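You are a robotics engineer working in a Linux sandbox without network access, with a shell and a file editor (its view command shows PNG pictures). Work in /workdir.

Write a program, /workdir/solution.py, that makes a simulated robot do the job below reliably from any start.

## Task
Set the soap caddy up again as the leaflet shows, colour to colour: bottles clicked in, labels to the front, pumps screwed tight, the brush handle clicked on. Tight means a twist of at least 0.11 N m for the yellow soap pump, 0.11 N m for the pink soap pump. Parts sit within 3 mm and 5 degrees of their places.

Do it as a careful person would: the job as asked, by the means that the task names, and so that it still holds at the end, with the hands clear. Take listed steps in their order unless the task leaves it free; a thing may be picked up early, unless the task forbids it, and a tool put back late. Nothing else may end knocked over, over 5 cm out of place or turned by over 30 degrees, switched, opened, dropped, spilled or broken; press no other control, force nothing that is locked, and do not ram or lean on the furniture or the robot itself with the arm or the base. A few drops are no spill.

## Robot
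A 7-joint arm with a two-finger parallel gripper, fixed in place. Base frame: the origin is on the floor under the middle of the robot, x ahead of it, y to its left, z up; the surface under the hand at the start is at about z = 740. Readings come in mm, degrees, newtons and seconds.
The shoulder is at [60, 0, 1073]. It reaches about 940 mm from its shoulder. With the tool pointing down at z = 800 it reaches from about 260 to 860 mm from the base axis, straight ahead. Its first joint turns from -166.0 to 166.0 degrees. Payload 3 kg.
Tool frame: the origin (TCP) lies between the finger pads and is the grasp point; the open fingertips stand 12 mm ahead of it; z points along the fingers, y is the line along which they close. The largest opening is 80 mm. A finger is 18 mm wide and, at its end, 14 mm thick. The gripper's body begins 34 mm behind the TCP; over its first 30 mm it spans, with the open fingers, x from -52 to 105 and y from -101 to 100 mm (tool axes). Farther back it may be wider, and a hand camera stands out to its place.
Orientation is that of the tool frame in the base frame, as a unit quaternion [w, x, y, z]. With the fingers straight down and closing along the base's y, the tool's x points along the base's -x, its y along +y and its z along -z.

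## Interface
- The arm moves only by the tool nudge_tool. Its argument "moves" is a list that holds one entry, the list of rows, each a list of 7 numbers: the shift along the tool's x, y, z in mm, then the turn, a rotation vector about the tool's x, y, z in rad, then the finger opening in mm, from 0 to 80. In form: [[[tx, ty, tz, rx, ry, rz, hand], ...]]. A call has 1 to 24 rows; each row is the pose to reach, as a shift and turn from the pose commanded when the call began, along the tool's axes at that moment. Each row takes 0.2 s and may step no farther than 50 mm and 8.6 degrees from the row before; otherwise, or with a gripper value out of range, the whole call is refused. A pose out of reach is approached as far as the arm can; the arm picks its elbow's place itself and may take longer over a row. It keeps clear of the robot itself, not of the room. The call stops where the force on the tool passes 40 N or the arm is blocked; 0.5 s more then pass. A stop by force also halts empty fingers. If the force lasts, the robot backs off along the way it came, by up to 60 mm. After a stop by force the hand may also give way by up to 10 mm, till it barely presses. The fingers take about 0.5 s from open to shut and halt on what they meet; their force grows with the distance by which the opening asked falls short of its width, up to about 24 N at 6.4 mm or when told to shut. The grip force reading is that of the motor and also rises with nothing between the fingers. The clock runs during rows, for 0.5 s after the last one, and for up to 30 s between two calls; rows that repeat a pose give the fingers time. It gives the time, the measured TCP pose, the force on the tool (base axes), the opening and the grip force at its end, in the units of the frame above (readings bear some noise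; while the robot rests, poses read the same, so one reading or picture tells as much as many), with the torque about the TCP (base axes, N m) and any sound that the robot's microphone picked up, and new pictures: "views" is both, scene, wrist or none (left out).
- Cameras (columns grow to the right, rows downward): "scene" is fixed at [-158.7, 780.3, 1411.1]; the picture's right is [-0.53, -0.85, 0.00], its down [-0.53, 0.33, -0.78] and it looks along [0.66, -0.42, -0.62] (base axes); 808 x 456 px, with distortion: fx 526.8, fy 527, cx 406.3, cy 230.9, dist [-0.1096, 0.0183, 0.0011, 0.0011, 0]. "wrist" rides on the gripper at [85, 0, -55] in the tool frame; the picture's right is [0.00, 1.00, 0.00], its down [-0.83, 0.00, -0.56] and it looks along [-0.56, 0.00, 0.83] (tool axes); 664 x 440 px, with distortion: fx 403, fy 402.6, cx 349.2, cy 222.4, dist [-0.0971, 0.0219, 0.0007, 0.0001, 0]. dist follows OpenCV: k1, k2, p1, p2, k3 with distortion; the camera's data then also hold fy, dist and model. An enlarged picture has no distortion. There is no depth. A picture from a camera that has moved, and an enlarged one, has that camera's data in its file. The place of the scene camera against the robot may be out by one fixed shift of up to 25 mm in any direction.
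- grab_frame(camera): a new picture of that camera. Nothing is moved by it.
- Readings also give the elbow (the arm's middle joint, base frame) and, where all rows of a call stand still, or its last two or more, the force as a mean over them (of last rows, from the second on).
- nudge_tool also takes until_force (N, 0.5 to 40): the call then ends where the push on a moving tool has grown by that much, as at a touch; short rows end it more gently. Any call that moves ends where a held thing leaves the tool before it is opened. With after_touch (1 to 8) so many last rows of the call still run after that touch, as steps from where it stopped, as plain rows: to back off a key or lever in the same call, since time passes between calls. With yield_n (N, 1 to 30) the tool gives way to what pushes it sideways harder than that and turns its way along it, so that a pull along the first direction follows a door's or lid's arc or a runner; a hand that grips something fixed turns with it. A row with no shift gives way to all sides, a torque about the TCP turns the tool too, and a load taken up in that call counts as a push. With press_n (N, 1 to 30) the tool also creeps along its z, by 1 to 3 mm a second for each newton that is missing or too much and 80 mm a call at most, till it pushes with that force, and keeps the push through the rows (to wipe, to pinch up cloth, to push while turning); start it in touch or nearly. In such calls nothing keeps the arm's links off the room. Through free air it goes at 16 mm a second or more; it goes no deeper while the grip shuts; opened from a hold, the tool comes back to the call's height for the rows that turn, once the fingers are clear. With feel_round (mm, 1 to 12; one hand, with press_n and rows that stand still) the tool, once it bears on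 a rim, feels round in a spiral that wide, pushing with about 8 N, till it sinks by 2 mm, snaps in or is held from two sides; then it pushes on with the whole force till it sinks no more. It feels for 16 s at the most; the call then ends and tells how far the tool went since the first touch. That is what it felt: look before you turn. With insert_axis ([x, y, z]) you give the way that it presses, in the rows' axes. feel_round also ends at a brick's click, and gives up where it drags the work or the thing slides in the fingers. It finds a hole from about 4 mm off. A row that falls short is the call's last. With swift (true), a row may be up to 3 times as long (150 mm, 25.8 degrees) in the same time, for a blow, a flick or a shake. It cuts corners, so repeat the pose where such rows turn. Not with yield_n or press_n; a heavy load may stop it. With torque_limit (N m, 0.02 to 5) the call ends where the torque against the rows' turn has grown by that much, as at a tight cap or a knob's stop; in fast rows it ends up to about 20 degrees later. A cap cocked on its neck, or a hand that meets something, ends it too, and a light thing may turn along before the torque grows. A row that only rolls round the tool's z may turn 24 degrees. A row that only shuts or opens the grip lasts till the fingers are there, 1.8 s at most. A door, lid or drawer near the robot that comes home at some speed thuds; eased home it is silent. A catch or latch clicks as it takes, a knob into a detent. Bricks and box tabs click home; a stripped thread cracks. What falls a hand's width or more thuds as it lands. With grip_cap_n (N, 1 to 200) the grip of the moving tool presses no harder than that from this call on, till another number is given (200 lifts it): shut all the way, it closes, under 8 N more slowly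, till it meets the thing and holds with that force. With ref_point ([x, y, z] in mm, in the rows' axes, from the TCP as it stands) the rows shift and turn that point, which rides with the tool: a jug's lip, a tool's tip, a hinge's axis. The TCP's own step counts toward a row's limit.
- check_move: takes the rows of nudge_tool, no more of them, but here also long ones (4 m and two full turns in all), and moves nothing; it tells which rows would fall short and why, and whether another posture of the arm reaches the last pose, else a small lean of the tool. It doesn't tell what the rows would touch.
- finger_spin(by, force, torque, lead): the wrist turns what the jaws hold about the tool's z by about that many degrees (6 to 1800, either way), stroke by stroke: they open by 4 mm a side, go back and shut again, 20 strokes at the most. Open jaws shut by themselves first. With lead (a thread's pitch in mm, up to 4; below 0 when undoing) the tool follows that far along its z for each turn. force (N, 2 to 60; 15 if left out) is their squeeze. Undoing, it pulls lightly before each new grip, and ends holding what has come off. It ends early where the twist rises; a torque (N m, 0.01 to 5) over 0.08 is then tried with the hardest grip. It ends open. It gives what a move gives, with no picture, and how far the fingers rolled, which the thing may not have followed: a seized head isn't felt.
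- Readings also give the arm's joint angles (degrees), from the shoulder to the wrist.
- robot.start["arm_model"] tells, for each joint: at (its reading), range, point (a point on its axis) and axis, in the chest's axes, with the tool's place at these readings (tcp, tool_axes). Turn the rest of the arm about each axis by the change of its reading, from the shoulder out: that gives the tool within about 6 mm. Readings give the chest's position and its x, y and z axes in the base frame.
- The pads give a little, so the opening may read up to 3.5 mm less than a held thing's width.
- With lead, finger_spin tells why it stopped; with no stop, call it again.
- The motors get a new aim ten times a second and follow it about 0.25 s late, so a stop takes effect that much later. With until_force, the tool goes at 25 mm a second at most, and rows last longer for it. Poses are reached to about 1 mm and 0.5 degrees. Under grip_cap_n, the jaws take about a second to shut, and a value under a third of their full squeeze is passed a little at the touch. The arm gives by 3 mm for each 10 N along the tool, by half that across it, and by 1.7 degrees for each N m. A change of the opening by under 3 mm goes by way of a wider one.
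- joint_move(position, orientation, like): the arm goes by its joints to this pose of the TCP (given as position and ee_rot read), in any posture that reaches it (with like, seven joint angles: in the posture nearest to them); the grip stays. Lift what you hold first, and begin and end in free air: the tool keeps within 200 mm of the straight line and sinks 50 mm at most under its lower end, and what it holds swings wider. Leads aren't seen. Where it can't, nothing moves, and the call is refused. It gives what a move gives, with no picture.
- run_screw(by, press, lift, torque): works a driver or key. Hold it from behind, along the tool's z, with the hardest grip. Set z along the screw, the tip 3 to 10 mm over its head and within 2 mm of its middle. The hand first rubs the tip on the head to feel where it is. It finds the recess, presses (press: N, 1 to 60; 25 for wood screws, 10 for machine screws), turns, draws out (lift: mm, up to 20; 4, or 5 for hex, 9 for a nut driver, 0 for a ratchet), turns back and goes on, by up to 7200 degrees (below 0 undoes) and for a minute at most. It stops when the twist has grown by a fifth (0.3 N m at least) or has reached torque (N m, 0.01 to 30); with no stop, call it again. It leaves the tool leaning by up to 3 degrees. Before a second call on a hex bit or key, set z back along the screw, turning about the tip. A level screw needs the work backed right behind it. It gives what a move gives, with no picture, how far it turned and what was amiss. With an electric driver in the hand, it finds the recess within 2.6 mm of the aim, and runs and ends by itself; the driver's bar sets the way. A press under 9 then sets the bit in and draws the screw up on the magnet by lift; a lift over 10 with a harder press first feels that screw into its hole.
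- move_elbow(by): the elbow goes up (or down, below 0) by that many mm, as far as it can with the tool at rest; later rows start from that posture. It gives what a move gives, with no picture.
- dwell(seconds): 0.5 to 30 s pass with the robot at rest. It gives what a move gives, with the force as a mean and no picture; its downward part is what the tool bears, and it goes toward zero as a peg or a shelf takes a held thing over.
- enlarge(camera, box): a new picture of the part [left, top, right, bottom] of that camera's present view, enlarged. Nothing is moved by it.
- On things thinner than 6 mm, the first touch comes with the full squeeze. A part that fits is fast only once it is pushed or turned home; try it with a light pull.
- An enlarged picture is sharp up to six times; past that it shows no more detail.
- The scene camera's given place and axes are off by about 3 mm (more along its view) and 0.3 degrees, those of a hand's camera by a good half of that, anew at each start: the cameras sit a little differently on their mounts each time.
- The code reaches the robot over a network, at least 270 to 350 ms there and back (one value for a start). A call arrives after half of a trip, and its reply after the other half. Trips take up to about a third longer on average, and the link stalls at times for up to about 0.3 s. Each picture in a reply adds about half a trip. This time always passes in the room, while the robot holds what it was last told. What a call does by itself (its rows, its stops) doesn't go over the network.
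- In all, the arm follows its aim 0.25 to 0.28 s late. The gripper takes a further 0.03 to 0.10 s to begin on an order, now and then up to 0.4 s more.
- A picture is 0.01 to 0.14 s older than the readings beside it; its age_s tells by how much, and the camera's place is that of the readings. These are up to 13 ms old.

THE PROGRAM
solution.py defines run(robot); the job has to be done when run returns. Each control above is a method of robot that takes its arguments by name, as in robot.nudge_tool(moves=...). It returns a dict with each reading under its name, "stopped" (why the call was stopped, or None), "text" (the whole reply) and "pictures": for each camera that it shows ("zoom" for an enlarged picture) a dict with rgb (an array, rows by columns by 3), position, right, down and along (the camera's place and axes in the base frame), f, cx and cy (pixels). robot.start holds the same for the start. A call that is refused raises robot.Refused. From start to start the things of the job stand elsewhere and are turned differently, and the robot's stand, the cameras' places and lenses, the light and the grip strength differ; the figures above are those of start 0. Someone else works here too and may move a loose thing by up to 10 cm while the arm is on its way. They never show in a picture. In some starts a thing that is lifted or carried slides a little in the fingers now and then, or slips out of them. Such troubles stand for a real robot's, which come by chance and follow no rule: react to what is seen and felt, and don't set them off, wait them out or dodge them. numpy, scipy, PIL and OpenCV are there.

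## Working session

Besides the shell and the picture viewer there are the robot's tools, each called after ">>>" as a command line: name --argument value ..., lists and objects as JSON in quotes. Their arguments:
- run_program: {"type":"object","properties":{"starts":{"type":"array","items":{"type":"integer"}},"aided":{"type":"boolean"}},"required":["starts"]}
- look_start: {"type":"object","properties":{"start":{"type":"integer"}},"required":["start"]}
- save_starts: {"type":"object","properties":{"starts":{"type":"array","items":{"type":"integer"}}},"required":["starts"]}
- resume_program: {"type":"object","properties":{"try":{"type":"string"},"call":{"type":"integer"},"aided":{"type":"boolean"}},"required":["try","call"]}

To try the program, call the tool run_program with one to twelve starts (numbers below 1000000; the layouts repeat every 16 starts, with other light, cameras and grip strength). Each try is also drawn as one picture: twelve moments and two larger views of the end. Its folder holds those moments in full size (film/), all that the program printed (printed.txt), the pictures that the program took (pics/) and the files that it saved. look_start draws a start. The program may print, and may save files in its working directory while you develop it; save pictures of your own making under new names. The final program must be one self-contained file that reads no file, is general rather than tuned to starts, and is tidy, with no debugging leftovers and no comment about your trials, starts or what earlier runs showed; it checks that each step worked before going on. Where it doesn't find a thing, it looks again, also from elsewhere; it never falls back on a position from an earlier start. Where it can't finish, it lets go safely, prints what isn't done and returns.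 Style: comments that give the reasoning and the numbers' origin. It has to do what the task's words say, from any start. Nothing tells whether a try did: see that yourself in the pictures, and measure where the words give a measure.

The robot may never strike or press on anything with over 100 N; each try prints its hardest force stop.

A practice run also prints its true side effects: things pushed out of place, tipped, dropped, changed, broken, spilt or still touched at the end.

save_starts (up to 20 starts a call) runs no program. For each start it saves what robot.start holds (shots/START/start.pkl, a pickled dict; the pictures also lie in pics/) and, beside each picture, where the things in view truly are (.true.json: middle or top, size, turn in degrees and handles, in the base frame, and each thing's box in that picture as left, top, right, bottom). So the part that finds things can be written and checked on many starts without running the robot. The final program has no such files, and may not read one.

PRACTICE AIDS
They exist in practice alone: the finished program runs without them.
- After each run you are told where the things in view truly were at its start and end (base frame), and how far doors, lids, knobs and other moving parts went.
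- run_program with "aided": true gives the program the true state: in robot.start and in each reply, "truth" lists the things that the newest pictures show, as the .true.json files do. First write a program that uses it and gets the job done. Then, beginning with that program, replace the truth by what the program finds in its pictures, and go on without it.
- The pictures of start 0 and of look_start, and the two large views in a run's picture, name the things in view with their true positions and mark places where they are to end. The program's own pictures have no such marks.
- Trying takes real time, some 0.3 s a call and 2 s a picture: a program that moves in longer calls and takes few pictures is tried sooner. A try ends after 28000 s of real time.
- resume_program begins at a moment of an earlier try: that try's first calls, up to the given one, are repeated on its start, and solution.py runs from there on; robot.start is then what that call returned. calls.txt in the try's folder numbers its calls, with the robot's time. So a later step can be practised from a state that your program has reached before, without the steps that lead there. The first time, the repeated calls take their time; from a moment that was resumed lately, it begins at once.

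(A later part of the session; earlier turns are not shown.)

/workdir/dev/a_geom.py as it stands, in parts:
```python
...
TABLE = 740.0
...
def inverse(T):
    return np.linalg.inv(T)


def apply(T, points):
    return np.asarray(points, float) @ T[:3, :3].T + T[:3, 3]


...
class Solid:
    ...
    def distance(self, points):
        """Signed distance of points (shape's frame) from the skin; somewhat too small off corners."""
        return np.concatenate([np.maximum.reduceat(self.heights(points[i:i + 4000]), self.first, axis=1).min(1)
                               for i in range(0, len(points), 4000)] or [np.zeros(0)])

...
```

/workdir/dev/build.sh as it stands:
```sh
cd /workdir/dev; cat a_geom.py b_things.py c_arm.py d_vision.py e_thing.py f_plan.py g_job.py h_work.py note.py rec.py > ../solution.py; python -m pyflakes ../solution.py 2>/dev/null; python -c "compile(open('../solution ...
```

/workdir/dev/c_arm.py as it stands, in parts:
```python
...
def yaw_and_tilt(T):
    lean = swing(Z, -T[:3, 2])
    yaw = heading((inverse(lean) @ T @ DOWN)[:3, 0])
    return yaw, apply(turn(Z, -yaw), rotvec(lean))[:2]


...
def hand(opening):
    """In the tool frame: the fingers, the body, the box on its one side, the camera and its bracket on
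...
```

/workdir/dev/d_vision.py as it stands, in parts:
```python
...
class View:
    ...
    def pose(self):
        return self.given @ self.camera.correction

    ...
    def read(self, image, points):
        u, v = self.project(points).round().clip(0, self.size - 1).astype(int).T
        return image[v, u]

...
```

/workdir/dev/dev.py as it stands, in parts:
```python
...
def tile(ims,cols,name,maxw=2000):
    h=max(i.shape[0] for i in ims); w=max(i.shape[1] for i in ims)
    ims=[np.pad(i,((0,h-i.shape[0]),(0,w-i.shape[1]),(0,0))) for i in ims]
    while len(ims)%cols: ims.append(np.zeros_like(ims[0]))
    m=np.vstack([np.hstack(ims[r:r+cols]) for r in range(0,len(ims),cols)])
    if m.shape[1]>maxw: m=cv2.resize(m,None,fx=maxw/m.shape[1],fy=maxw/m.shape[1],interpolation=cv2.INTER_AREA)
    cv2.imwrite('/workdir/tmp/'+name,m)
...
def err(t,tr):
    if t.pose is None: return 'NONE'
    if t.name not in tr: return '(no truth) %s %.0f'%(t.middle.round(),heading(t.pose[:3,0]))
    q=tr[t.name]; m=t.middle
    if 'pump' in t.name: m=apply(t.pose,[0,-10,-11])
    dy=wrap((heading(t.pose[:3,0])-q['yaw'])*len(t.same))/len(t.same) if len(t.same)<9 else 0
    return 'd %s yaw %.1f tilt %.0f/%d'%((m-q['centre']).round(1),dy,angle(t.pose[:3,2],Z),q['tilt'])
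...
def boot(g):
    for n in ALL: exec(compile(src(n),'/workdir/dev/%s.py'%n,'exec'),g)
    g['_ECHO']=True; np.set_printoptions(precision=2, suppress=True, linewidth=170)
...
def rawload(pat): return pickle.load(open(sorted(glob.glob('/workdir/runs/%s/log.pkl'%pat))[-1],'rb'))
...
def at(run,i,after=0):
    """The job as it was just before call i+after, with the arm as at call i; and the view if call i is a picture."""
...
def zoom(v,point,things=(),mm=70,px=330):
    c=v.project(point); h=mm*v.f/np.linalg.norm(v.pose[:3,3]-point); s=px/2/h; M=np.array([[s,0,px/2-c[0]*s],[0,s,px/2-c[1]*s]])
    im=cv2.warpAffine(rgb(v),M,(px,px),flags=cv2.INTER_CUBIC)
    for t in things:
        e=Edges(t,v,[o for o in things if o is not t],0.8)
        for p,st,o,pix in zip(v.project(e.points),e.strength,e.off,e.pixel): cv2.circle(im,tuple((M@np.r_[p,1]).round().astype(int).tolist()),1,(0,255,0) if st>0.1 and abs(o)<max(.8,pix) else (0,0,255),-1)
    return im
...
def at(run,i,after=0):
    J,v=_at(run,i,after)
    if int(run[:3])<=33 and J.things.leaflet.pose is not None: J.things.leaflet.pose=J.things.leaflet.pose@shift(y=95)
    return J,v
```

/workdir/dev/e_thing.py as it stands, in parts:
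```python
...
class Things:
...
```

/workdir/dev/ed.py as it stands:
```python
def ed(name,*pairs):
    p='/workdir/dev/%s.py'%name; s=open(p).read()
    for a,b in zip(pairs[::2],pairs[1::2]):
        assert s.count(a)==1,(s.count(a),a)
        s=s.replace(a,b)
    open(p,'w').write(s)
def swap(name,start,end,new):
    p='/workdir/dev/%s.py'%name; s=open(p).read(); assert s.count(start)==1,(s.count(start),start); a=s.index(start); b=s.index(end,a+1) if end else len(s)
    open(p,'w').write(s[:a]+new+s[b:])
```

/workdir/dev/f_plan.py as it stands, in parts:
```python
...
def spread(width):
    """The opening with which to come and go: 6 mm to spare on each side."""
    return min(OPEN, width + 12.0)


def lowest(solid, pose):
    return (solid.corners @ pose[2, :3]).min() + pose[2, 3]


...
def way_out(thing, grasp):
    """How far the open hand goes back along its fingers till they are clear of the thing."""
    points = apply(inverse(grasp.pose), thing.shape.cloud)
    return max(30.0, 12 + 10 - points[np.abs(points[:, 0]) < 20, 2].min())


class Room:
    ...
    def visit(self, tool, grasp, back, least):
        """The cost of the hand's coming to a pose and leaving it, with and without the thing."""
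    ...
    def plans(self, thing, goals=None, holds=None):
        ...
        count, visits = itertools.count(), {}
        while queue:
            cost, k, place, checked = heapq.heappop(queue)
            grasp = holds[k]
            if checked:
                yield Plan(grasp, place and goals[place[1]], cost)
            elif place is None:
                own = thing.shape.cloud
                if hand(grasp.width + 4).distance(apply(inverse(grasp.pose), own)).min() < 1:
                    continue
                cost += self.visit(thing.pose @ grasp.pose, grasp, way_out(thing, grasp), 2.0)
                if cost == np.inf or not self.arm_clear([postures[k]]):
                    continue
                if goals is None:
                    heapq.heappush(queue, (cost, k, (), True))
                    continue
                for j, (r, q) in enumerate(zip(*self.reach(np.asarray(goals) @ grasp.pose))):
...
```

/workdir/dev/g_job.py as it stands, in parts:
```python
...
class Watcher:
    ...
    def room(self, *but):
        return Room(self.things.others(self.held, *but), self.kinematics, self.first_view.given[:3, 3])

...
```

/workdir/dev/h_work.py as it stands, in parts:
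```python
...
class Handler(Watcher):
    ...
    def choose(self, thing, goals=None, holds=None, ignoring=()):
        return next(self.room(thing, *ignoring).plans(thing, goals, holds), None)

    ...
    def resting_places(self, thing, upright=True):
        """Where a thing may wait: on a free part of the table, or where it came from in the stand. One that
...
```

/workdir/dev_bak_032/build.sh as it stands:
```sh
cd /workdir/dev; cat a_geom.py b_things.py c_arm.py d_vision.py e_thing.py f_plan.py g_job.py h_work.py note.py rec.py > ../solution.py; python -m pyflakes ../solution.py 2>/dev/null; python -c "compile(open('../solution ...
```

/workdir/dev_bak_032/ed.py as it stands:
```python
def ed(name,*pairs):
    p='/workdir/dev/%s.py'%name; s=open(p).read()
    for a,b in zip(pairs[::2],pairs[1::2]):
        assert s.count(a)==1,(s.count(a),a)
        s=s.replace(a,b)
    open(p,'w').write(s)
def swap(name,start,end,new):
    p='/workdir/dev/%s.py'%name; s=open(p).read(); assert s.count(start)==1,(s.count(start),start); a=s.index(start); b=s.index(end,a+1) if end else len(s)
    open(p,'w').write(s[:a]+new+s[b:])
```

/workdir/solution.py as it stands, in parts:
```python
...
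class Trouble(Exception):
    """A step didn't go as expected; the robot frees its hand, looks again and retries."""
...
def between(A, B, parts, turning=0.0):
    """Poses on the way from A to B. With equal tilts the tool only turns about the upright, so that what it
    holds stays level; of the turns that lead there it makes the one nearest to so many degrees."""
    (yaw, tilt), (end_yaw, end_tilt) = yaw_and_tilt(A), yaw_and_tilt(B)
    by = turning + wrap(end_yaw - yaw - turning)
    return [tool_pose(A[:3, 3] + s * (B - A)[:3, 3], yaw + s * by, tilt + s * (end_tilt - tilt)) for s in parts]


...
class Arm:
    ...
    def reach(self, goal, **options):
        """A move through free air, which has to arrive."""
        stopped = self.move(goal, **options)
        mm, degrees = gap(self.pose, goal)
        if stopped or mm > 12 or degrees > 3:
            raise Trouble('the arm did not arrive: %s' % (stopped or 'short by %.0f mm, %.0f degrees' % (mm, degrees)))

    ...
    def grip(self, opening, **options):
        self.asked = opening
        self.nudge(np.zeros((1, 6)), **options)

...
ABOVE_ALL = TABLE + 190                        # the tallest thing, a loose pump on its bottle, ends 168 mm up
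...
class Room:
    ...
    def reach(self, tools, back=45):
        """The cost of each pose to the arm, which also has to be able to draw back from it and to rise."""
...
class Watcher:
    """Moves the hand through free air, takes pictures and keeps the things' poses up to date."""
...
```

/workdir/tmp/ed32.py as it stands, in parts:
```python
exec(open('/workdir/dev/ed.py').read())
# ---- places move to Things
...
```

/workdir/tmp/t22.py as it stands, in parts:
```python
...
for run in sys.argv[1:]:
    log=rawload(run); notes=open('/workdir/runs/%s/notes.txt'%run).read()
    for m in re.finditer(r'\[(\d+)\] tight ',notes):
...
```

View /workdir/runs/034_start49/film.png

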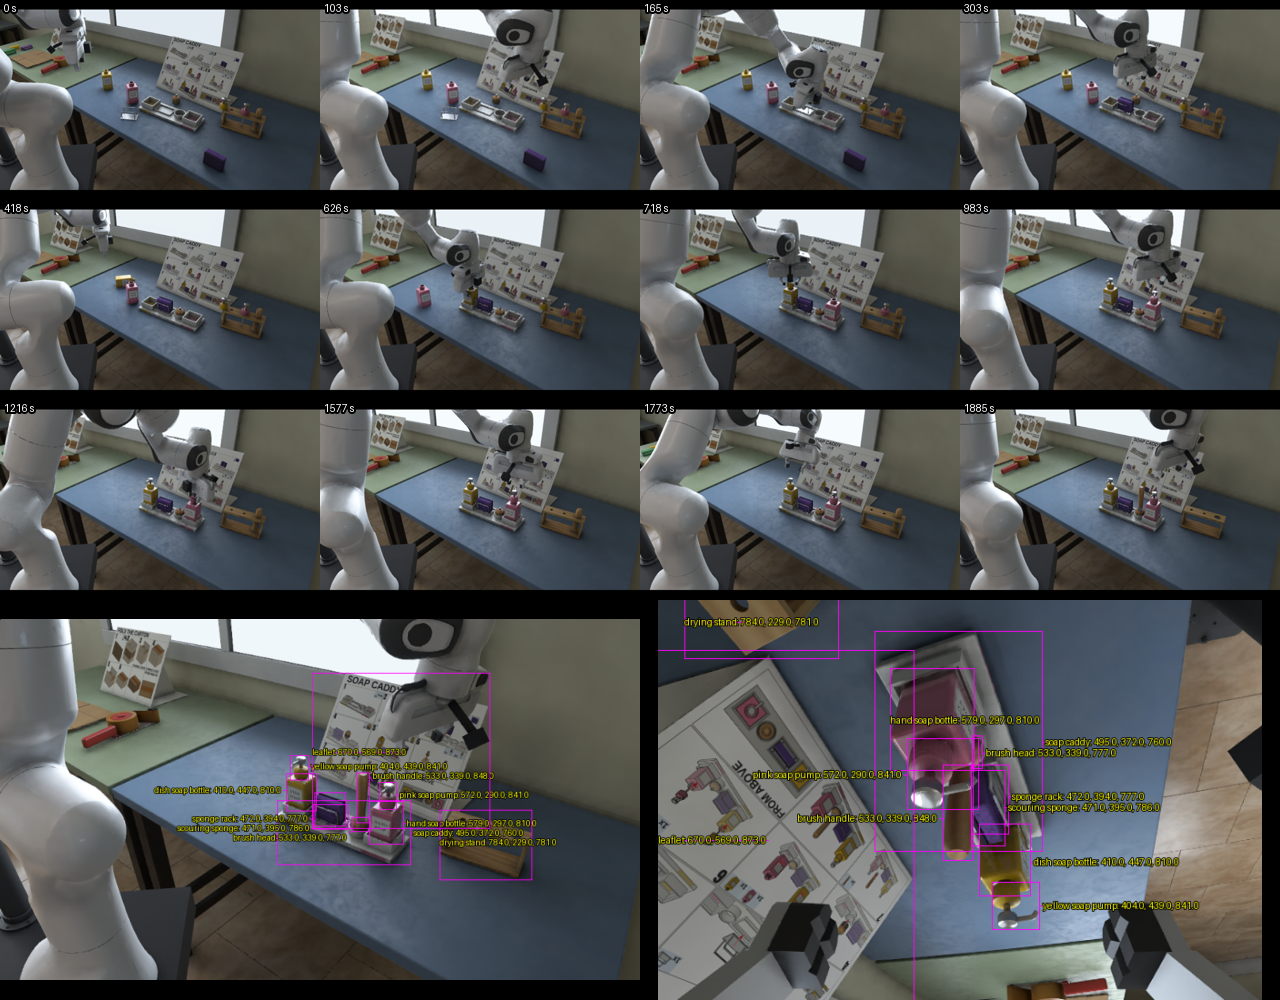

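```bash
cd /workdir; export OMP_NUM_THREADS=1 OPENBLAS_NUM_THREADS=1; python - <<'E'
exec(open('/workdir/dev/ed.py').read())
ed('f_plan','''if hand(grasp.width + 4).distance(apply(inverse(grasp.pose), own)).min() < 1:''','''if hand(grasp.width + 7).distance(apply(inverse(grasp.pose), own)).min() < 2.5:''')
E
grep -H "PRINT" runs/0[23][0-9]_start*/notes.txt | grep -i "slipped\|moved\|shifted\|not where\|not in the fing" | sed 's/runs\///; s/\/notes.txt//; s/PRINT//' | awk '!s[$1 $2 $3 $4]++' | cut -c1-120 | tail -50; cat tmp/t10.py
```

```text
025_start0:[62]  rack in place: the thing slipped out of the fingers
025_start0:[227]  the brush head is not where it was
025_start0:[1121]  brush handle clicked in place: the thing slipped out of the fingers
029_start7:[46]  rack in place: the rack has shifted
031_start1:[109]  brush head in place: moved: brush head
031_start1:[891]  yellow bottle still clicked in: the yellow pump is not where it was
031_start1:[920]  pink bottle still clicked in: the pink pump is not where it was
031_start12:[70]  sponge in place: moved: yellow bottle
031_start12:[83]  sponge in place: moved: yellow bottle
031_start12:[100]  sponge in place: moved: yellow bottle
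031_start12:[896]  yellow bottle still clicked in: the yellow pump is not where it was
031_start9:[92]  brush head in place: moved: brush head
031_start9:[131]  yellow bottle clicked in place: moved: pink bottle
031_start9:[148]  yellow bottle clicked in place: moved: pink bottle
031_start9:[164]  yellow bottle clicked in place: moved: yellow bottle
031_start9:[183]  yellow bottle clicked in place: moved: yellow bottle, pink bottle
031_start9:[210]  yellow bottle clicked in place: moved: yellow bottle
031_start9:[226]  yellow bottle clicked in place: moved: yellow bottle, pink bottle
031_start9:[252]  yellow bottle clicked in place: moved: yellow bottle
032_start4:[105]  brush head in place: the thing slipped out of the fingers
032_start5:[98]  brush head in place: moved: brush head
032_start7:[48]  rack in place: moved: rack
032_start7:[218]  yellow pump on its bottle: the yellow pump has shifted
032_start7:[227]  yellow pump on its bottle: the yellow pump has shifted
033_start34:[52]  rack in place: the rack is not where it was
033_start34:[73]  rack in place: the rack is not where it was
033_start35:[129]  brush head in place: the brush head is not where it was
033_start42:[179]  brush head in place: the thing slipped out of the fingers
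033_start42:[261]  pink bottle clicked in place: the thing slipped out of the fingers
033_start45:[273]  pink pump on its bottle: the pink pump has shifted
034_start49:[114]  brush head in place: moved: sponge
034_start49:[195]  yellow bottle clicked in place: the thing slipped out of the fingers
034_start52:[99]  brush head in place: moved: brush head
034_start52:[125]  brush head in place: the thing slipped out of the fingers
034_start52:[203]  yellow bottle clicked in place: the thing slipped out of the fingers
exec(open('/workdir/dev/dev.py').read()); boot(globals())
def setup(s):
    start=pickle.load(open('/workdir/shots/%d/start.pkl'%s,'rb')); J=Job(Stub(start)); tr={}
    for c in ('scene','wrist'):
        for t in json.load(open('/workdir/shots/%d/pics/000_%s.true.json'%(s,c)))['things']: tr[NAMES.get(t['name'],t['name'])]=t
    if s<8: tr.update(truths(load('024_start%d'%(96+s))))
    for th in J.things.all[1:]:
        if th.name in tr and tr[th.name]['tilt']<10:
            q=tr[th.name]; R=turn(Z,q['yaw']); m=np.array([0,-10,-11]) if 'pump' in th.name else th.shape.middle
            th.pose=shift(*(q['centre']-apply(R,m)))@R
            if 'pump' not in th.name: th.pose[2,3]=th.height
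        elif s==7 and 'yellow pump' in th.name: th.pose=pickle.load(open('/workdir/tmp/P7.pkl','rb'))
        else: print('  missing',th.name)
    J.table=TableTop([J.first_view])
    if not J.search(J.things.leaflet,[J.first_view]): print('  no leaflet')
    return J
if __name__=='__main__':
  for s in map(int,sys.argv[1:]):
    print('layout',s); J=setup(s); T=J.things; out=[]
    def go(th,goals,holds=None):
        if th.pose is None: return
        t=time.time(); p=J.choose(th,goals,holds)
        if not p: out.append('%s NONE(%.0fs)'%(th.name,time.time()-t))
        else:
            out.append('%s %.1f/%.0f°%s'%(th.name[:8],p.cost,np.degrees(np.linalg.norm(yaw_and_tilt(p.grasp.pose)[1])),'(%.0fs)'%(time.time()-t) if time.time()-t>2 else ''))
            if goals is not None:
                J.held=th; room=J.room(); a=raised(th.pose,room.headroom(th,th.pose))@p.grasp.pose; b=raised(p.goal,room.headroom(th,p.goal))@p.grasp.pose
                q=J.kinematics.solve([a])[0][0]; r=next(room.routes(a,q,b,[(hand(p.grasp.width),np.eye(4)),(th.shape,inverse(p.grasp.pose))],TABLE+15),None); J.held=None
                if r is None: out.append('NOROUTE')
        if goals is not None: th.pose=p.goal if p else goals[0]
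    for th in (T.rack,T.sponge,T.head,*T.bottles.values()): go(th,J.things.place_of(th)@th.same)
    for pump,b in zip(T.pumps.values(),T.bottles.values()):
        if pump.pose is not None and not pump.upright and not J.choose(pump,[raised(J.things.place_of(pump),8)@turn(Z,174)]): out.append('ASIDE'); go(pump,J.resting_places(pump))
        go(pump,[raised(J.things.place_of(pump),8)@turn(Z,174)])
        if pump.pose is None: pump.pose=raised(J.things.place_of(pump),8)@turn(Z,174)
        left=900; bys=[]
        while left>0:
            try: g,by=J.plan_stroke(pump,left)
            except Trouble: bys.append(0); break
            by=min(by,left); left-=by; bys.append(by); pump.pose=raised(pump.pose,-by*THREAD_SINK)@turn(Z,-by)
        out.append(str([int(b) for b in bys])); pump.pose=J.things.place_of(pump)
        holds = [g for z, cost in ((78, 0), (68, 0.5), (84, 1)) for g in grasps((0, 0, z), 54, range(0, 360, 90), cost, leans=(38, -38, 46, -46, 54, -54, 62, -62), backs=(14, 20, 26))]
        go(b,None,holds)
    go(T.handle,J.things.place_of(T.handle)@T.handle.same)
    print('  ','; '.join(out))
```

```bash
cd /workdir; export OMP_NUM_THREADS=1 OPENBLAS_NUM_THREADS=1; ls shots | tr '\n' ' '; (timeout 560 python tmp/t10.py 0 1 2 3 4 5 6 7 > tmp/o1.txt 2>&1 &  timeout 560 python tmp/t10.py 8 9 10 11 12 13 14 15 > tmp/o2.txt 2>&1; wait); cat tmp/o1.txt tmp/o2.txt | cut -c1-330
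cat > dev/inject.py <<'E'


# ---- dev only: let things fall on purpose, to practise the recovery
_FALL=set(_WHICH); _rng=np.random.default_rng(); _travel=Watcher.travel
def _falling(self,goal,floor=ABOVE_ALL):
    if not (self.held and self.held.name in _FALL): return _travel(self,goal,floor)
    _FALL.discard(self.held.name); arm=self.arm; reach=arm.reach
    def cut(pose,turning=0,step=35):
        if np.linalg.norm((pose-arm.aim)[:2,3])<30: return reach(pose,turning=turning,step=step)
        s=_rng.uniform(0.15,0.95); reach(between(arm.aim,pose,[s],turning)[0],turning=turning*s,step=step)
        arm.grip(min(80,arm.width+12)); arm.grip(0.0); raise Trouble('LET FALL at %.2f'%s)
    arm.reach=cut
    try: _travel(self,goal,floor)
    finally: del arm.reach
Watcher.travel=_falling
E
cat > dev/buildi.sh <<'E'
cd /workdir/dev; bash build.sh; echo "_WHICH=$1" >> ../solution.py; cat inject.py >> ../solution.py
E
bash dev/buildi.sh "['sponge','pink pump','brush handle']"
```

```text
0 1 10 11 12 13 14 15 2 3 4 5 6 7 8 9 layout 0
  no leaflet
   rack 0.2/0°; sponge 2.5/0°; brush he 4.1/10°(12s); yellow b 0.4/0°; pink bot 0.4/0°; yellow p 1.6/0°; [210, 180, 180, 180, 150]; yellow b 4.2/46°; pink pum 1.6/0°; [210, 180, 180, 180, 150]; pink bot 4.2/46°; brush ha 0.0/0°
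layout 1
  no leaflet
   rack 2.6/10°; sponge 2.9/0°; brush he 2.6/0°(10s); yellow b 0.1/0°; pink bot 0.0/0°; yellow p 1.5/0°(2s); [285, 195, 180, 180, 60]; yellow b 4.3/38°; pink pum 1.8/0°; [285, 210, 180, 180, 45]; pink bot 4.3/38°; brush ha 1.1/10°
layout 2
   rack 0.9/0°; sponge 2.6/0°; brush he 2.5/0°(10s); yellow b 1.1/0°; pink bot 0.2/0°; yellow p 2.4/0°; [210, 180, 180, 180, 150]; yellow b 4.2/46°; pink pum 1.7/0°; [210, 180, 180, 180, 150]; pink bot 4.2/46°; brush ha 0.0/0°
layout 3
  no leaflet
   rack 5.2/32°; sponge 2.8/0°; brush he 4.1/0°(9s); yellow b 1.5/10°; pink bot 0.2/0°; yellow p 3.1/0°; [195, 180, 180, 180, 165]; yellow b 4.2/46°; pink pum 1.7/0°; [195, 180, 180, 180, 165]; pink bot 4.2/46°; brush ha 0.0/0°
layout 4
  no leaflet
   rack 0.1/0°; sponge 2.9/0°; brush he 2.5/0°(14s); yellow bottle NONE(0s); pink bot 1.0/10°; yellow p 1.6/0°; [240, 180, 180, 180, 120]; yellow b 6.0/38°; pink pum 1.6/0°; [255, 180, 180, 180, 105]; pink bot 4.2/46°; brush ha 0.0/0°
layout 5
  no leaflet
   rack 6.8/32°; sponge 2.9/0°; brush he 3.0/0°(7s); yellow b 0.1/0°; pink bot 1.8/20°; yellow p 1.5/0°; [195, 180, 180, 180, 165]; yellow b 4.2/46°; pink pum 3.5/0°; [180, 180, 180, 180, 180]; pink bot 5.1/46°; brush ha 0.3/0°
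layout 6
  no leaflet
   rack 3.6/10°; sponge 6.9/20°; brush he 2.5/0°(15s); yellow b 0.6/0°; pink bot 0.2/0°; yellow p 1.7/0°; [240, 180, 180, 180, 120]; yellow b 4.2/46°; pink pum 1.7/0°; [240, 180, 180, 180, 120]; pink bot 4.2/46°; brush ha 0.0/0°(2s)
layout 7
   rack 2.1/0°; sponge 4.4/10°; brush he 2.6/0°(11s); yellow b 0.0/0°; pink bot 0.2/0°; ASIDE; yellow p 17.2/80°; yellow p 1.8/0°; [285, 210, 180, 180, 45]; yellow b 4.2/46°; pink pum 1.8/0°; [285, 240, 180, 180, 15]; pink bot 4.3/38°; brush ha 0.0/0°(3s)
layout 8
  missing drying stand
  no leaflet
   rack 0.0/0°; sponge 4.0/0°; brush he 2.6/0°(9s); yellow b 0.4/0°; pink bot 0.3/0°; yellow p 1.7/0°; [285, 195, 180, 180, 60]; yellow b 4.2/46°; pink pum 0.6/0°; [270, 240, 180, 180, 30]; pink bot 4.3/38°; brush ha 0.0/0°
layout 9
  missing drying stand
   rack 0.0/0°; sponge 2.7/0°; brush he 2.7/0°(7s); yellow b 0.2/0°; pink bot 0.3/0°; yellow p 1.2/10°; [285, 195, 180, 180, 60]; yellow b 5.1/46°; pink pum 4.0/32°; NOROUTE; [285, 210, 180, 180, 45]; pink bot 5.1/46°; brush ha 3.2/32°
layout 10
  missing drying stand
  no leaflet
   rack 0.0/0°; sponge 2.8/0°; brush he 2.5/0°(13s); yellow b 0.1/0°; pink bot 0.1/0°; yellow p 1.0/10°; [195, 180, 180, 180, 165]; yellow b 4.2/46°; pink pum 0.3/0°; [180, 180, 180, 180, 180]; pink bot 4.2/46°; brush ha 0.0/0°
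layout 11
  no leaflet
   rack 0.0/0°; sponge 2.5/0°; brush he 2.5/0°(15s); yellow b 3.0/20°; pink bot 0.3/0°; yellow p 1.8/0°; [285, 195, 180, 180, 60]; yellow b 5.1/46°; pink pum 1.8/0°; [270, 240, 180, 180, 30]; pink bot 5.1/46°; brush ha 0.0/0°
layout 12
  missing drying stand
   rack 0.8/10°; sponge 2.6/0°; brush he 2.5/0°(13s); yellow b 5.8/32°; pink bot 0.0/0°; yellow p 1.2/10°; [255, 180, 180, 180, 105]; yellow b 5.1/46°; pink pum 0.4/0°; [270, 180, 180, 180, 90]; pink bot 4.2/46°; brush ha 0.1/0°
layout 13
  missing drying stand
  no leaflet
   rack 0.1/0°; sponge 3.3/0°; brush he 2.5/0°(11s); yellow b 0.1/0°; pink bot 0.3/0°; yellow p 1.0/10°; [210, 180, 180, 180, 150]; yellow b 4.2/46°; pink pum 0.4/0°; [210, 180, 180, 180, 150]; pink bot 4.2/46°; brush ha 0.0/0°
layout 14
  missing drying stand
  no leaflet
   rack 2.8/10°; sponge 2.5/0°; brush he 2.5/0°(15s); yellow b 0.3/0°; pink bot 0.3/0°; yellow p 1.6/0°; [285, 210, 180, 180, 45]; yellow b 4.3/38°; pink pum 0.6/0°; [285, 225, 180, 180, 30]; pink bot 5.1/46°; brush ha 0.0/0°
layout 15
  missing drying stand
  no leaflet
   rack 1.9/10°; sponge 2.6/0°; brush he 3.0/0°(17s); yellow b 0.4/0°; pink bot 0.1/0°; yellow p 1.2/10°; [270, 210, 180, 180, 60]; yellow b 4.2/46°; pink pum 3.9/32°; [270, 225, 180, 180, 45]; pink bot 4.3/38°; brush ha 1.7/20°
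```

```bash
cd /workdir; export OMP_NUM_THREADS=1 OPENBLAS_NUM_THREADS=1; grep "plan\|aside\|PRINT" runs/034_start52/notes.txt | cut -c1-150; grep "plan\|aside\|PRINT" runs/032_start4/notes.txt | cut -c1-150; python - <<'E'
exec(open('/workdir/dev/dev.py').read()); boot(globals())
T=Things()
for th in T.all:
    if th.holds and 'pink' not in th.name:
        out={}
        for g in th.holds:
            own=apply(inverse(g.pose),th.shape.cloud)
            a,b=hand(g.width+4).distance(own).min()>=1, hand(g.width+7).distance(own).min()>=2.5
            lean=round(np.degrees(np.linalg.norm(yaw_and_tilt(g.pose)[1]))); out.setdefault(lean,[0,0]); out[lean][0]+=a; out[lean][1]+=b
        _print(th.name,{k:tuple(map(int,v)) for k,v in out.items()})
E
```

```text
[43] plan rack 0.09 tilt [0.0, 0.0] [0.0, 0.0, 41.0]
[67] plan sponge 2.88 tilt [0.0, 0.0] [0.0, -0.0, 57.0]
[91] plan brush head 2.53 tilt [0.0, 0.0] [-0.0, -0.0, 36.0]
[99] PRINT brush head in place: moved: brush head
[111] plan brush head 2.53 tilt [0.0, 0.0] [-0.0, -0.0, 36.0]
[125] PRINT brush head in place: the thing slipped out of the fingers
[138] plan brush head 2.54 tilt [0.0, 0.0] [-0.0, -0.0, 36.0]
[166] aside yellow bottle [np.float64(3.1753632720327083)] [180.0, 660.0, 740.0] 54
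[189] plan yellow bottle 0.43 tilt [0.0, 0.0] [0.0, 0.0, 83.0]
[203] PRINT yellow bottle clicked in place: the thing slipped out of the fingers
[218] plan yellow bottle 0.43 tilt [0.0, 0.0] [0.0, 0.0, 83.0]
[256] plan pink bottle 1.01 tilt [0.0, -10.0] [0.0, 0.0, 83.0]
[281] plan yellow pump 2.04 tilt [0.0, 0.0] [0.0, 0.0, 17.0]
[363] plan pink pump 1.88 tilt [0.0, 0.0] [0.0, 0.0, 17.0]
[482] plan brush handle 0.13 tilt [0.0, 0.0] [0.0, 0.0, 97.0]
[518] PRINT The caddy is set up.
[43] plan rack 0.09 tilt [0.0, 0.0] [0.0, 0.0, 41.0]
[66] plan sponge 2.88 tilt [0.0, 0.0] [0.0, -0.0, 57.0]
[90] plan brush head 2.54 tilt [0.0, 0.0] [-0.0, -0.0, 36.0]
[105] PRINT brush head in place: the thing slipped out of the fingers
[118] plan brush head 2.54 tilt [0.0, 0.0] [-0.0, -0.0, 36.0]
[144] aside yellow bottle [np.float64(3.175489616930187)] [180.0, 660.0, 740.0] 54
[167] plan yellow bottle 0.43 tilt [0.0, 0.0] [0.0, 0.0, 83.0]
[206] plan pink bottle 1.01 tilt [0.0, -10.0] [0.0, 0.0, 83.0]
[229] plan yellow pump 1.66 tilt [0.0, 0.0] [0.0, 0.0, 17.0]
[271] PRINT yellow pump tight: the arm did not arrive: short by 3 mm, 132 degrees
[327] PRINT yellow pump facing the front: the spout is 5 degrees off
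[380] plan yellow pump 0.15 tilt [0.0, 0.0] [0.0, 0.0, 17.0]
[466] plan pink pump 1.38 tilt [0.0, 0.0] [0.0, 0.0, 17.0]
[510] PRINT pink pump tight: the arm did not arrive: short by 4 mm, 109 degrees
[596] plan brush handle 0.01 tilt [0.0, 0.0] [0.0, 0.0, 97.0]
[631] PRINT The caddy is set up.
yellow bottle {0: (16, 12), 10: (24, 24), 20: (24, 24), 32: (32, 24), 45: (32, 32), 58: (40, 32), 70: (40, 40), 80: (40, 40)}
sponge {0: (20, 20), 10: (40, 40), 20: (40, 40), 32: (40, 40), 45: (28, 28), 58: (28, 28), 70: (24, 16), 80: (20, 16)}
yellow pump {0: (64, 44), 10: (120, 78), 20: (110, 78), 32: (104, 104), 45: (142, 104), 58: (138, 138), 70: (156, 148), 80: (170, 158)}
brush handle {0: (72, 72), 10: (144, 96), 20: (144, 96), 32: (144, 144), 45: (144, 144), 58: (144, 144), 70: (144, 144), 80: (144, 144)}
brush head {0: (96, 96), 10: (192, 192), 20: (192, 192), 32: (192, 192), 45: (192, 192), 58: (192, 192), 70: (192, 192), 80: (192, 192)}
rack {0: (28, 28), 10: (56, 56), 20: (56, 56), 32: (52, 52), 45: (48, 42), 58: (36, 36), 70: (32, 32), 80: (32, 32)}
```

>>> run_program --starts '[64,66,67,69,76]' --aided true

```text
start 64: the program ran to its end; ended at 774 s after 379 calls; force stops 0; side effects: none; picture: runs/035_start64/film.png
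truly, at the start (base frame, mm): soap caddy middle [565.0, 379.0, 760.0], turned -144.0 degrees; sponge rack middle [469.0, 534.0, 763.0], turned 162.0 degrees; scouring sponge middle [546.0, 200.0, 768.0], turned -149.0 degrees; brush head middle [332.0, 747.0, 763.0], turned -2.0 degrees; dish soap bottle middle [336.0, 571.0, 796.0], turned 39.0 degrees; yellow soap pump middle [734.0, 341.0, 811.0], turned -70.0 degrees; hand soap bottle middle [405.0, 610.0, 796.0], turned 44.0 degrees; pink soap pump middle [752.0, 289.0, 811.0], turned -70.0 degrees; brush handle middle [781.0, 241.0, 806.0], turned -70.0 degrees; drying stand middle [762.0, 293.0, 781.0], turned -70.0 degrees
truly, at the end (base frame, mm): soap caddy middle [565.0, 378.0, 760.0], turned -144.0 degrees; sponge rack middle [591.0, 397.0, 777.0], turned -145.0 degrees; scouring sponge middle [590.0, 396.0, 786.0], turned -145.0 degrees; brush head middle [525.0, 350.0, 777.0], turned -33.0 degrees; dish soap bottle middle [657.0, 444.0, 811.0], turned -146.0 degrees; yellow soap pump middle [651.0, 453.0, 842.0], turned -148.0 degrees; hand soap bottle middle [473.0, 313.0, 810.0], turned -144.0 degrees; pink soap pump middle [673.0, 288.0, 754.0], turned -67.0 degrees; brush handle middle [781.0, 241.0, 806.0], turned -70.0 degrees; drying stand middle [762.0, 293.0, 781.0], turned -70.0 degrees; leaflet middle [753.0, 659.0, 873.0], turned -44.0 degrees
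sponge in place: LET FALL at 0.36
yellow bottle clicked in place: moved: caddy
pink bottle clicked in place: moved: caddy
pink pump on its bottle: LET FALL at 0.22
pink pump on its bottle: there is no way yet to take the pink pump to its place
pink pump on its bottle: there is no way yet to take the pink pump to its place
pink pump on its bottle: there is no way yet to take the pink pump to its place
pink pump on its bottle: there is no way yet to take the pink pump to its place
pink pump on its bottle: there is no way yet to take the pink pump to its place
pink pump on its bottle: there is no way yet to take the pink pump to its place
Not done: pink pump on its bottle, pink pump tight, pink pump facing the front, yellow bottle still clicked in, pink bottle still clicked in, brush handle clicked in place, the result checked
calls 379 cpu 121

start 66: the program ran to its end; ended at 732 s after 356 calls; force stops 0; side effects: none; picture: runs/035_start66/film.png
truly, at the start (base frame, mm): soap caddy middle [494.0, 249.0, 760.0], turned 32.0 degrees; sponge rack middle [299.0, 453.0, 763.0], turned 139.0 degrees; scouring sponge middle [656.0, 50.0, 768.0], turned 59.0 degrees; brush head middle [487.0, 425.0, 763.0], turned 10.0 degrees; dish soap bottle middle [276.0, 627.0, 796.0], turned -70.0 degrees; yellow soap pump middle [713.0, 225.0, 811.0], turned -69.0 degrees; hand soap bottle middle [383.0, 371.0, 796.0], turned -11.0 degrees; pink soap pump middle [733.0, 173.0, 811.0], turned -69.0 degrees; brush handle middle [762.0, 126.0, 806.0], turned -69.0 degrees
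truly, at the end (base frame, mm): soap caddy middle [494.0, 249.0, 760.0], turned 32.0 degrees; sponge rack middle [468.0, 232.0, 777.0], turned -148.0 degrees; scouring sponge middle [468.0, 231.0, 786.0], turned 32.0 degrees; brush head middle [536.0, 275.0, 777.0], turned -9.0 degrees; dish soap bottle middle [398.0, 189.0, 811.0], turned 31.0 degrees; yellow soap pump middle [403.0, 180.0, 842.0], turned 29.0 degrees; hand soap bottle middle [590.0, 309.0, 810.0], turned 33.0 degrees; pink soap pump middle [536.0, 114.0, 772.0], turned -29.0 degrees; brush handle middle [762.0, 125.0, 806.0], turned -69.0 degrees; drying stand middle [742.0, 176.0, 781.0], turned -69.0 degrees; leaflet middle [743.0, 472.0, 873.0], turned -40.0 degrees
sponge in place: LET FALL at 0.58
yellow bottle clicked in place: the thing slipped out of the fingers
pink pump on its bottle: LET FALL at 0.61
pink pump on its bottle: there is no way yet to take the pink pump to its place
pink pump on its bottle: there is no way yet to take the pink pump to its place
pink pump on its bottle: there is no way yet to take the pink pump to its place
pink pump on its bottle: there is no way yet to take the pink pump to its place
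pink pump on its bottle: there is no way yet to take the pink pump to its place
pink pump on its bottle: there is no way yet to take the pink pump to its place
Not done: pink pump on its bottle, pink pump tight, pink pump facing the front, yellow bottle still clicked in, pink bottle still clicked in, brush handle clicked in place, the result checked
calls 356 cpu 106

start 67: the program ran to its end; ended at 755 s after 354 calls; force stops 0; side effects: none; picture: runs/035_start67/film.png
truly, at the start (base frame, mm): soap caddy middle [414.0, 318.0, 760.0], turned 30.0 degrees; sponge rack middle [292.0, 698.0, 763.0], turned 146.0 degrees; scouring sponge middle [541.0, 111.0, 768.0], turned 138.0 degrees; brush head middle [293.0, 418.0, 763.0], turned -149.0 degrees; dish soap bottle middle [212.0, 619.0, 796.0], turned -135.0 degrees; yellow soap pump middle [661.0, 239.0, 811.0], turned -51.0 degrees; hand soap bottle middle [249.0, 494.0, 796.0], turned -10.0 degrees; pink soap pump middle [695.0, 196.0, 811.0], turned -51.0 degrees; brush handle middle [738.0, 160.0, 806.0], turned -51.0 degrees; drying stand middle [703.0, 203.0, 781.0], turned -51.0 degrees
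truly, at the end (base frame, mm): soap caddy middle [413.0, 318.0, 760.0], turned 30.0 degrees; sponge rack middle [385.0, 302.0, 777.0], turned -150.0 degrees; scouring sponge middle [386.0, 302.0, 786.0], turned 30.0 degrees; brush head middle [455.0, 343.0, 777.0], turned 170.0 degrees; dish soap bottle middle [316.0, 260.0, 811.0], turned 28.0 degrees; yellow soap pump middle [321.0, 252.0, 842.0], turned 31.0 degrees; hand soap bottle middle [511.0, 375.0, 810.0], turned 30.0 degrees; pink soap pump middle [569.0, 301.0, 759.0], turned -119.0 degrees; brush handle middle [737.0, 160.0, 806.0], turned -51.0 degrees; leaflet middle [647.0, 515.0, 873.0], turned -52.0 degrees; drying stand middle [703.0, 203.0, 781.0], turned -51.0 degrees
rack in place: moved: rack
sponge in place: LET FALL at 0.93
sponge in place: the sponge has shifted
pink pump on its bottle: LET FALL at 0.35
pink pump on its bottle: there is no way yet to take the pink pump to its place
pink pump on its bottle: there is no way yet to take the pink pump to its place
pink pump on its bottle: there is no way yet to take the pink pump to its place
pink pump on its bottle: there is no way yet to take the pink pump to its place
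pink pump on its bottle: there is no way yet to take the pink pump to its place
pink pump on its bottle: there is no way yet to take the pink pump to its place
Not done: pink pump on its bottle, pink pump tight, pink pump facing the front, yellow bottle still clicked in, pink bottle still clicked in, brush handle clicked in place, the result checked
calls 354 cpu 109

start 69: the program ran to its end; ended at 705 s after 327 calls; force stops 0; side effects: none; picture: runs/035_start69/film.png
truly, at the start (base frame, mm): soap caddy middle [379.0, 319.0, 760.0], turned -152.0 degrees; sponge rack middle [133.0, 377.0, 763.0], turned -42.0 degrees; scouring sponge middle [567.0, -29.0, 768.0], turned 3.0 degrees; brush head middle [259.0, 424.0, 763.0], turned -50.0 degrees; dish soap bottle middle [168.0, 455.0, 796.0], turned -84.0 degrees; yellow soap pump middle [539.0, 186.0, 811.0], turned -31.0 degrees; hand soap bottle middle [341.0, 538.0, 796.0], turned -96.0 degrees; pink soap pump middle [586.0, 157.0, 811.0], turned -31.0 degrees; brush handle middle [639.0, 138.0, 806.0], turned -31.0 degrees; leaflet middle [652.0, 538.0, 873.0], turned -46.0 degrees
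truly, at the end (base frame, mm): soap caddy middle [378.0, 317.0, 760.0], turned -153.0 degrees; sponge rack middle [399.0, 329.0, 781.0], turned 27.0 degrees; scouring sponge middle [404.0, 332.0, 790.0], turned -153.0 degrees; brush head middle [333.0, 294.0, 777.0], turned -24.0 degrees; dish soap bottle middle [478.0, 369.0, 811.0], turned -154.0 degrees; yellow soap pump middle [474.0, 378.0, 842.0], turned -155.0 degrees; hand soap bottle middle [278.0, 265.0, 810.0], turned -153.0 degrees; pink soap pump middle [445.0, 216.0, 754.0], turned 56.0 degrees; brush handle middle [639.0, 138.0, 806.0], turned -31.0 degrees; drying stand middle [592.0, 166.0, 781.0], turned -31.0 degrees; leaflet middle [652.0, 538.0, 873.0], turned -46.0 degrees
sponge in place: LET FALL at 0.90
pink pump on its bottle: LET FALL at 0.80
pink pump on its bottle: there is no way yet to take the pink pump to its place
pink pump on its bottle: there is no way yet to take the pink pump to its place
pink pump on its bottle: there is no way yet to take the pink pump to its place
pink pump on its bottle: there is no way yet to take the pink pump to its place
pink pump on its bottle: there is no way yet to take the pink pump to its place
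pink pump on its bottle: there is no way yet to take the pink pump to its place
Not done: pink pump on its bottle, pink pump tight, pink pump facing the front, yellow bottle still clicked in, pink bottle still clicked in, brush handle clicked in place, the result checked
calls 327 cpu 100

start 76: the program ran to its end; ended at 726 s after 349 calls; force stops 0; side effects: none; picture: runs/035_start76/film.png
truly, at the start (base frame, mm): soap caddy middle [556.0, 387.0, 760.0], turned -87.0 degrees; sponge rack middle [288.0, 603.0, 763.0], turned 130.0 degrees; scouring sponge middle [459.0, 211.0, 768.0], turned -76.0 degrees; brush head middle [235.0, 478.0, 763.0], turned 141.0 degrees; dish soap bottle middle [390.0, 778.0, 796.0], turned -171.0 degrees; yellow soap pump middle [729.0, 265.0, 811.0], turned -42.0 degrees; hand soap bottle middle [409.0, 541.0, 796.0], turned -51.0 degrees; pink soap pump middle [770.0, 228.0, 811.0], turned -42.0 degrees; brush handle middle [818.0, 199.0, 806.0], turned -42.0 degrees
truly, at the end (base frame, mm): soap caddy middle [557.0, 387.0, 760.0], turned -87.0 degrees; sponge rack middle [555.0, 419.0, 777.0], turned 94.0 degrees; scouring sponge middle [555.0, 418.0, 786.0], turned -87.0 degrees; brush head middle [560.0, 338.0, 777.0], turned 110.0 degrees; dish soap bottle middle [550.0, 500.0, 810.0], turned -88.0 degrees; yellow soap pump middle [540.0, 499.0, 841.0], turned -87.0 degrees; hand soap bottle middle [563.0, 274.0, 810.0], turned -87.0 degrees; pink soap pump middle [667.0, 191.0, 754.0], turned -79.0 degrees; brush handle middle [818.0, 199.0, 806.0], turned -42.0 degrees; drying stand middle [777.0, 236.0, 781.0], turned -42.0 degrees
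sponge in place: LET FALL at 0.69
pink pump on its bottle: LET FALL at 0.32
pink pump on its bottle: there is no way yet to take the pink pump to its place
pink pump on its bottle: there is no way yet to take the pink pump to its place
pink pump on its bottle: there is no way yet to take the pink pump to its place
pink pump on its bottle: there is no way yet to take the pink pump to its place
pink pump on its bottle: there is no way yet to take the pink pump to its place
pink pump on its bottle: there is no way yet to take the pink pump to its place
Not done: pink pump on its bottle, pink pump tight, pink pump facing the front, yellow bottle still clicked in, pink bottle still clicked in, brush handle clicked in place, the result checked
calls 349 cpu 117
```

```bash
cd /workdir; export OMP_NUM_THREADS=1 OPENBLAS_NUM_THREADS=1; cat > tmp/t27.py <<'E'
exec(open('/workdir/dev/dev.py').read()); boot(globals())
ims=[]
for run in sys.argv[1:]:
    log=rawload(run); notes=open('/workdir/runs/%s/notes.txt'%run).read().split('\n')
    i=[int(re.match(r'\[(\d+)',n)[1]) for n in notes if 'no way yet' in n][0]
    fr=[k for k in range(i+1) if log[k][0]=='grab_frame' and log[k][1]['camera']=='wrist']
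    J,v=at(run,fr[-1],after=i+1-fr[-1]); t=J.by['pink pump']
    _print(run,i,err(t,J.tr),'pos',t.pose[:3,3],'axis',t.pose[:3,2],'spout',-t.pose[:3,1])
    ims.append(zoom(v,t.middle,[t],mm=150,px=400))
    J,v=at(run,fr[-2],after=i+1-fr[-2]); ims.append(zoom(v,t.middle,[],mm=150,px=400))
tile(ims,4,'a.png')
E
python tmp/t27.py 035_start64 035_start66 035_start67 035_start69 035_start76
```

```text
035_start64 372 d [-0.8 -0.4  0.2] yaw 0.9 tilt 90/90 pos [658.25 291.96 756.89] axis [-0.92 -0.4   0.  ] spout [ 0.39 -0.88 -0.27]
035_start66 349 d [-0.9 -1.6 -0.4] yaw 1.1 tilt 101/101 pos [542.76 118.34 760.26] axis [ 0.52  0.84 -0.19] spout [-0.19  0.33  0.92]
035_start67 347 d [-0.7  0.9 -0.5] yaw 4.2 tilt 100/101 pos [556.08 310.34 759.3 ] axis [-0.98 -0.1  -0.17] spout [ 0.14 -0.95 -0.27]
035_start69 320 d [-0.1 -0.4  0.5] yaw 2.0 tilt 90/90 pos [448.58 201.35 756.4 ] axis [ 0.83 -0.55  0.01] spout [ 0.55  0.82 -0.19]
035_start76 342 d [ 0.6  0.2 -0.5] yaw 3.1 tilt 89/90 pos [654.94 198.45 756.22] axis [-0.98 -0.2   0.01] spout [ 0.19 -0.95 -0.26]
```

View /workdir/tmp/a.png

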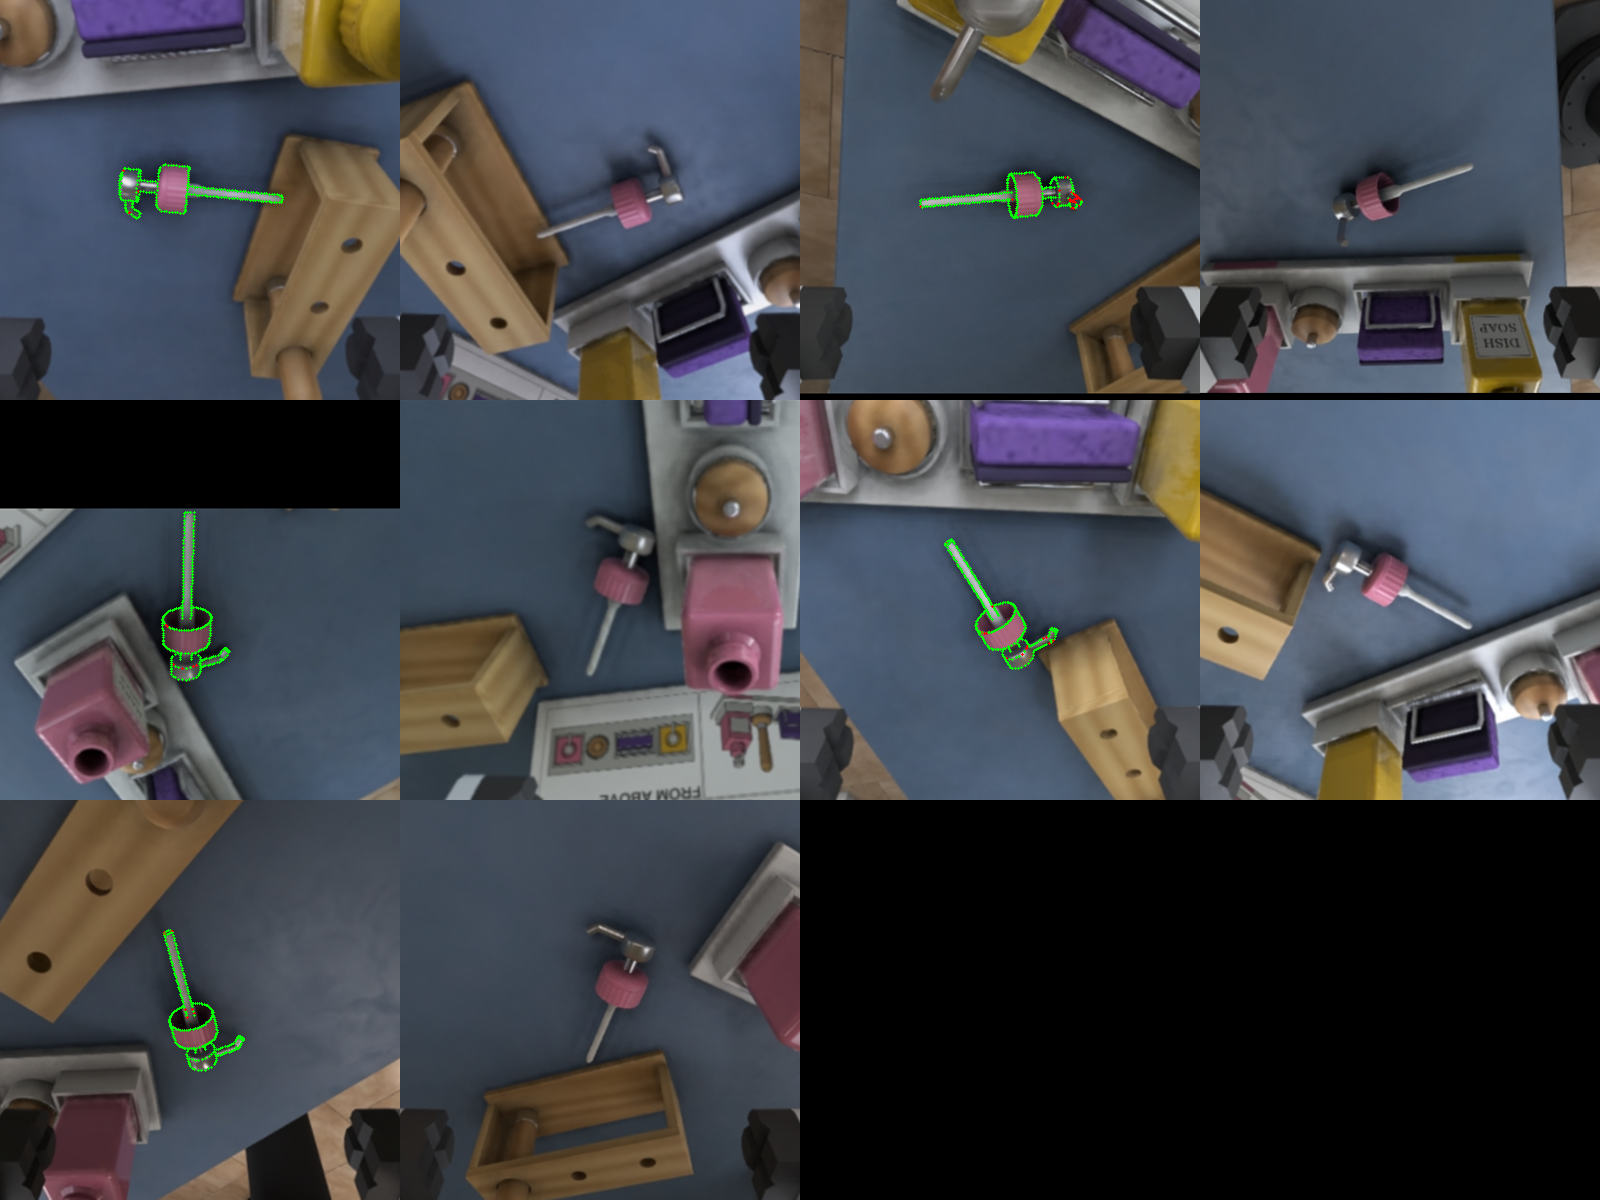

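```bash
cd /workdir; export OMP_NUM_THREADS=1 OPENBLAS_NUM_THREADS=1; cat > tmp/t28.py <<'E'
exec(open('/workdir/dev/dev.py').read()); boot(globals())
for run in sys.argv[1:]:
    log=rawload(run); notes=open('/workdir/runs/%s/notes.txt'%run).read().split('\n')
    i=[int(re.match(r'\[(\d+)',n)[1]) for n in notes if 'no way yet' in n][0]
    J,v=at(run,i,after=1); t=J.by['pink pump']; room=J.room(t)
    holds=[g for g in t.holds if (t.pose@g.pose)[2,2]<-0.4]
    reach,post=room.reach([t.pose@g.pose for g in holds]); a=[g for g,r in zip(holds,reach) if r<np.inf]
    b=[g for g in a if hand(g.width+7).distance(apply(inverse(g.pose),t.shape.cloud)).min()>=2.5]
    b0=[g for g in a if hand(g.width+4).distance(apply(inverse(g.pose),t.shape.cloud)).min()>=1]
    tab=[g for g in b if lowest(hand(spread(g.width)),t.pose@g.pose)>TABLE+2]
    c=[g for g in b if room.visit(t.pose@g.pose,g,way_out(t,g),2.0)<np.inf]
    _print(run,len(holds),'reach',len(a),'self',len(b),len(b0),'table',len(tab),'visit',len(c),[(g.pose[:3,3].round().tolist(),round(np.degrees(np.linalg.norm(yaw_and_tilt(g.pose)[1])))) for g in c[:5]])
    for up in (True,False):
        goals=J.resting_places(t,up); p=J.choose(t,goals) if goals else None
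        _print('   ',up,len(goals),p and p.cost)
E
python tmp/t28.py 035_start64 035_start66 035_start67 035_start69 035_start76
```

```text
035_start64 468 reach 273 self 168 179 table 13 visit 0 []
    True 48 None
    False 24 None
035_start66 336 reach 243 self 70 80 table 1 visit 0 []
    True 48 None
    False 24 None
035_start67 348 reach 206 self 137 149 table 8 visit 0 []
    True 48 None
    False 24 None
035_start69 480 reach 426 self 161 180 table 6 visit 0 []
    True 48 None
    False 24 None
035_start76 468 reach 291 self 178 190 table 9 visit 0 []
    True 48 None
    False 24 None
```

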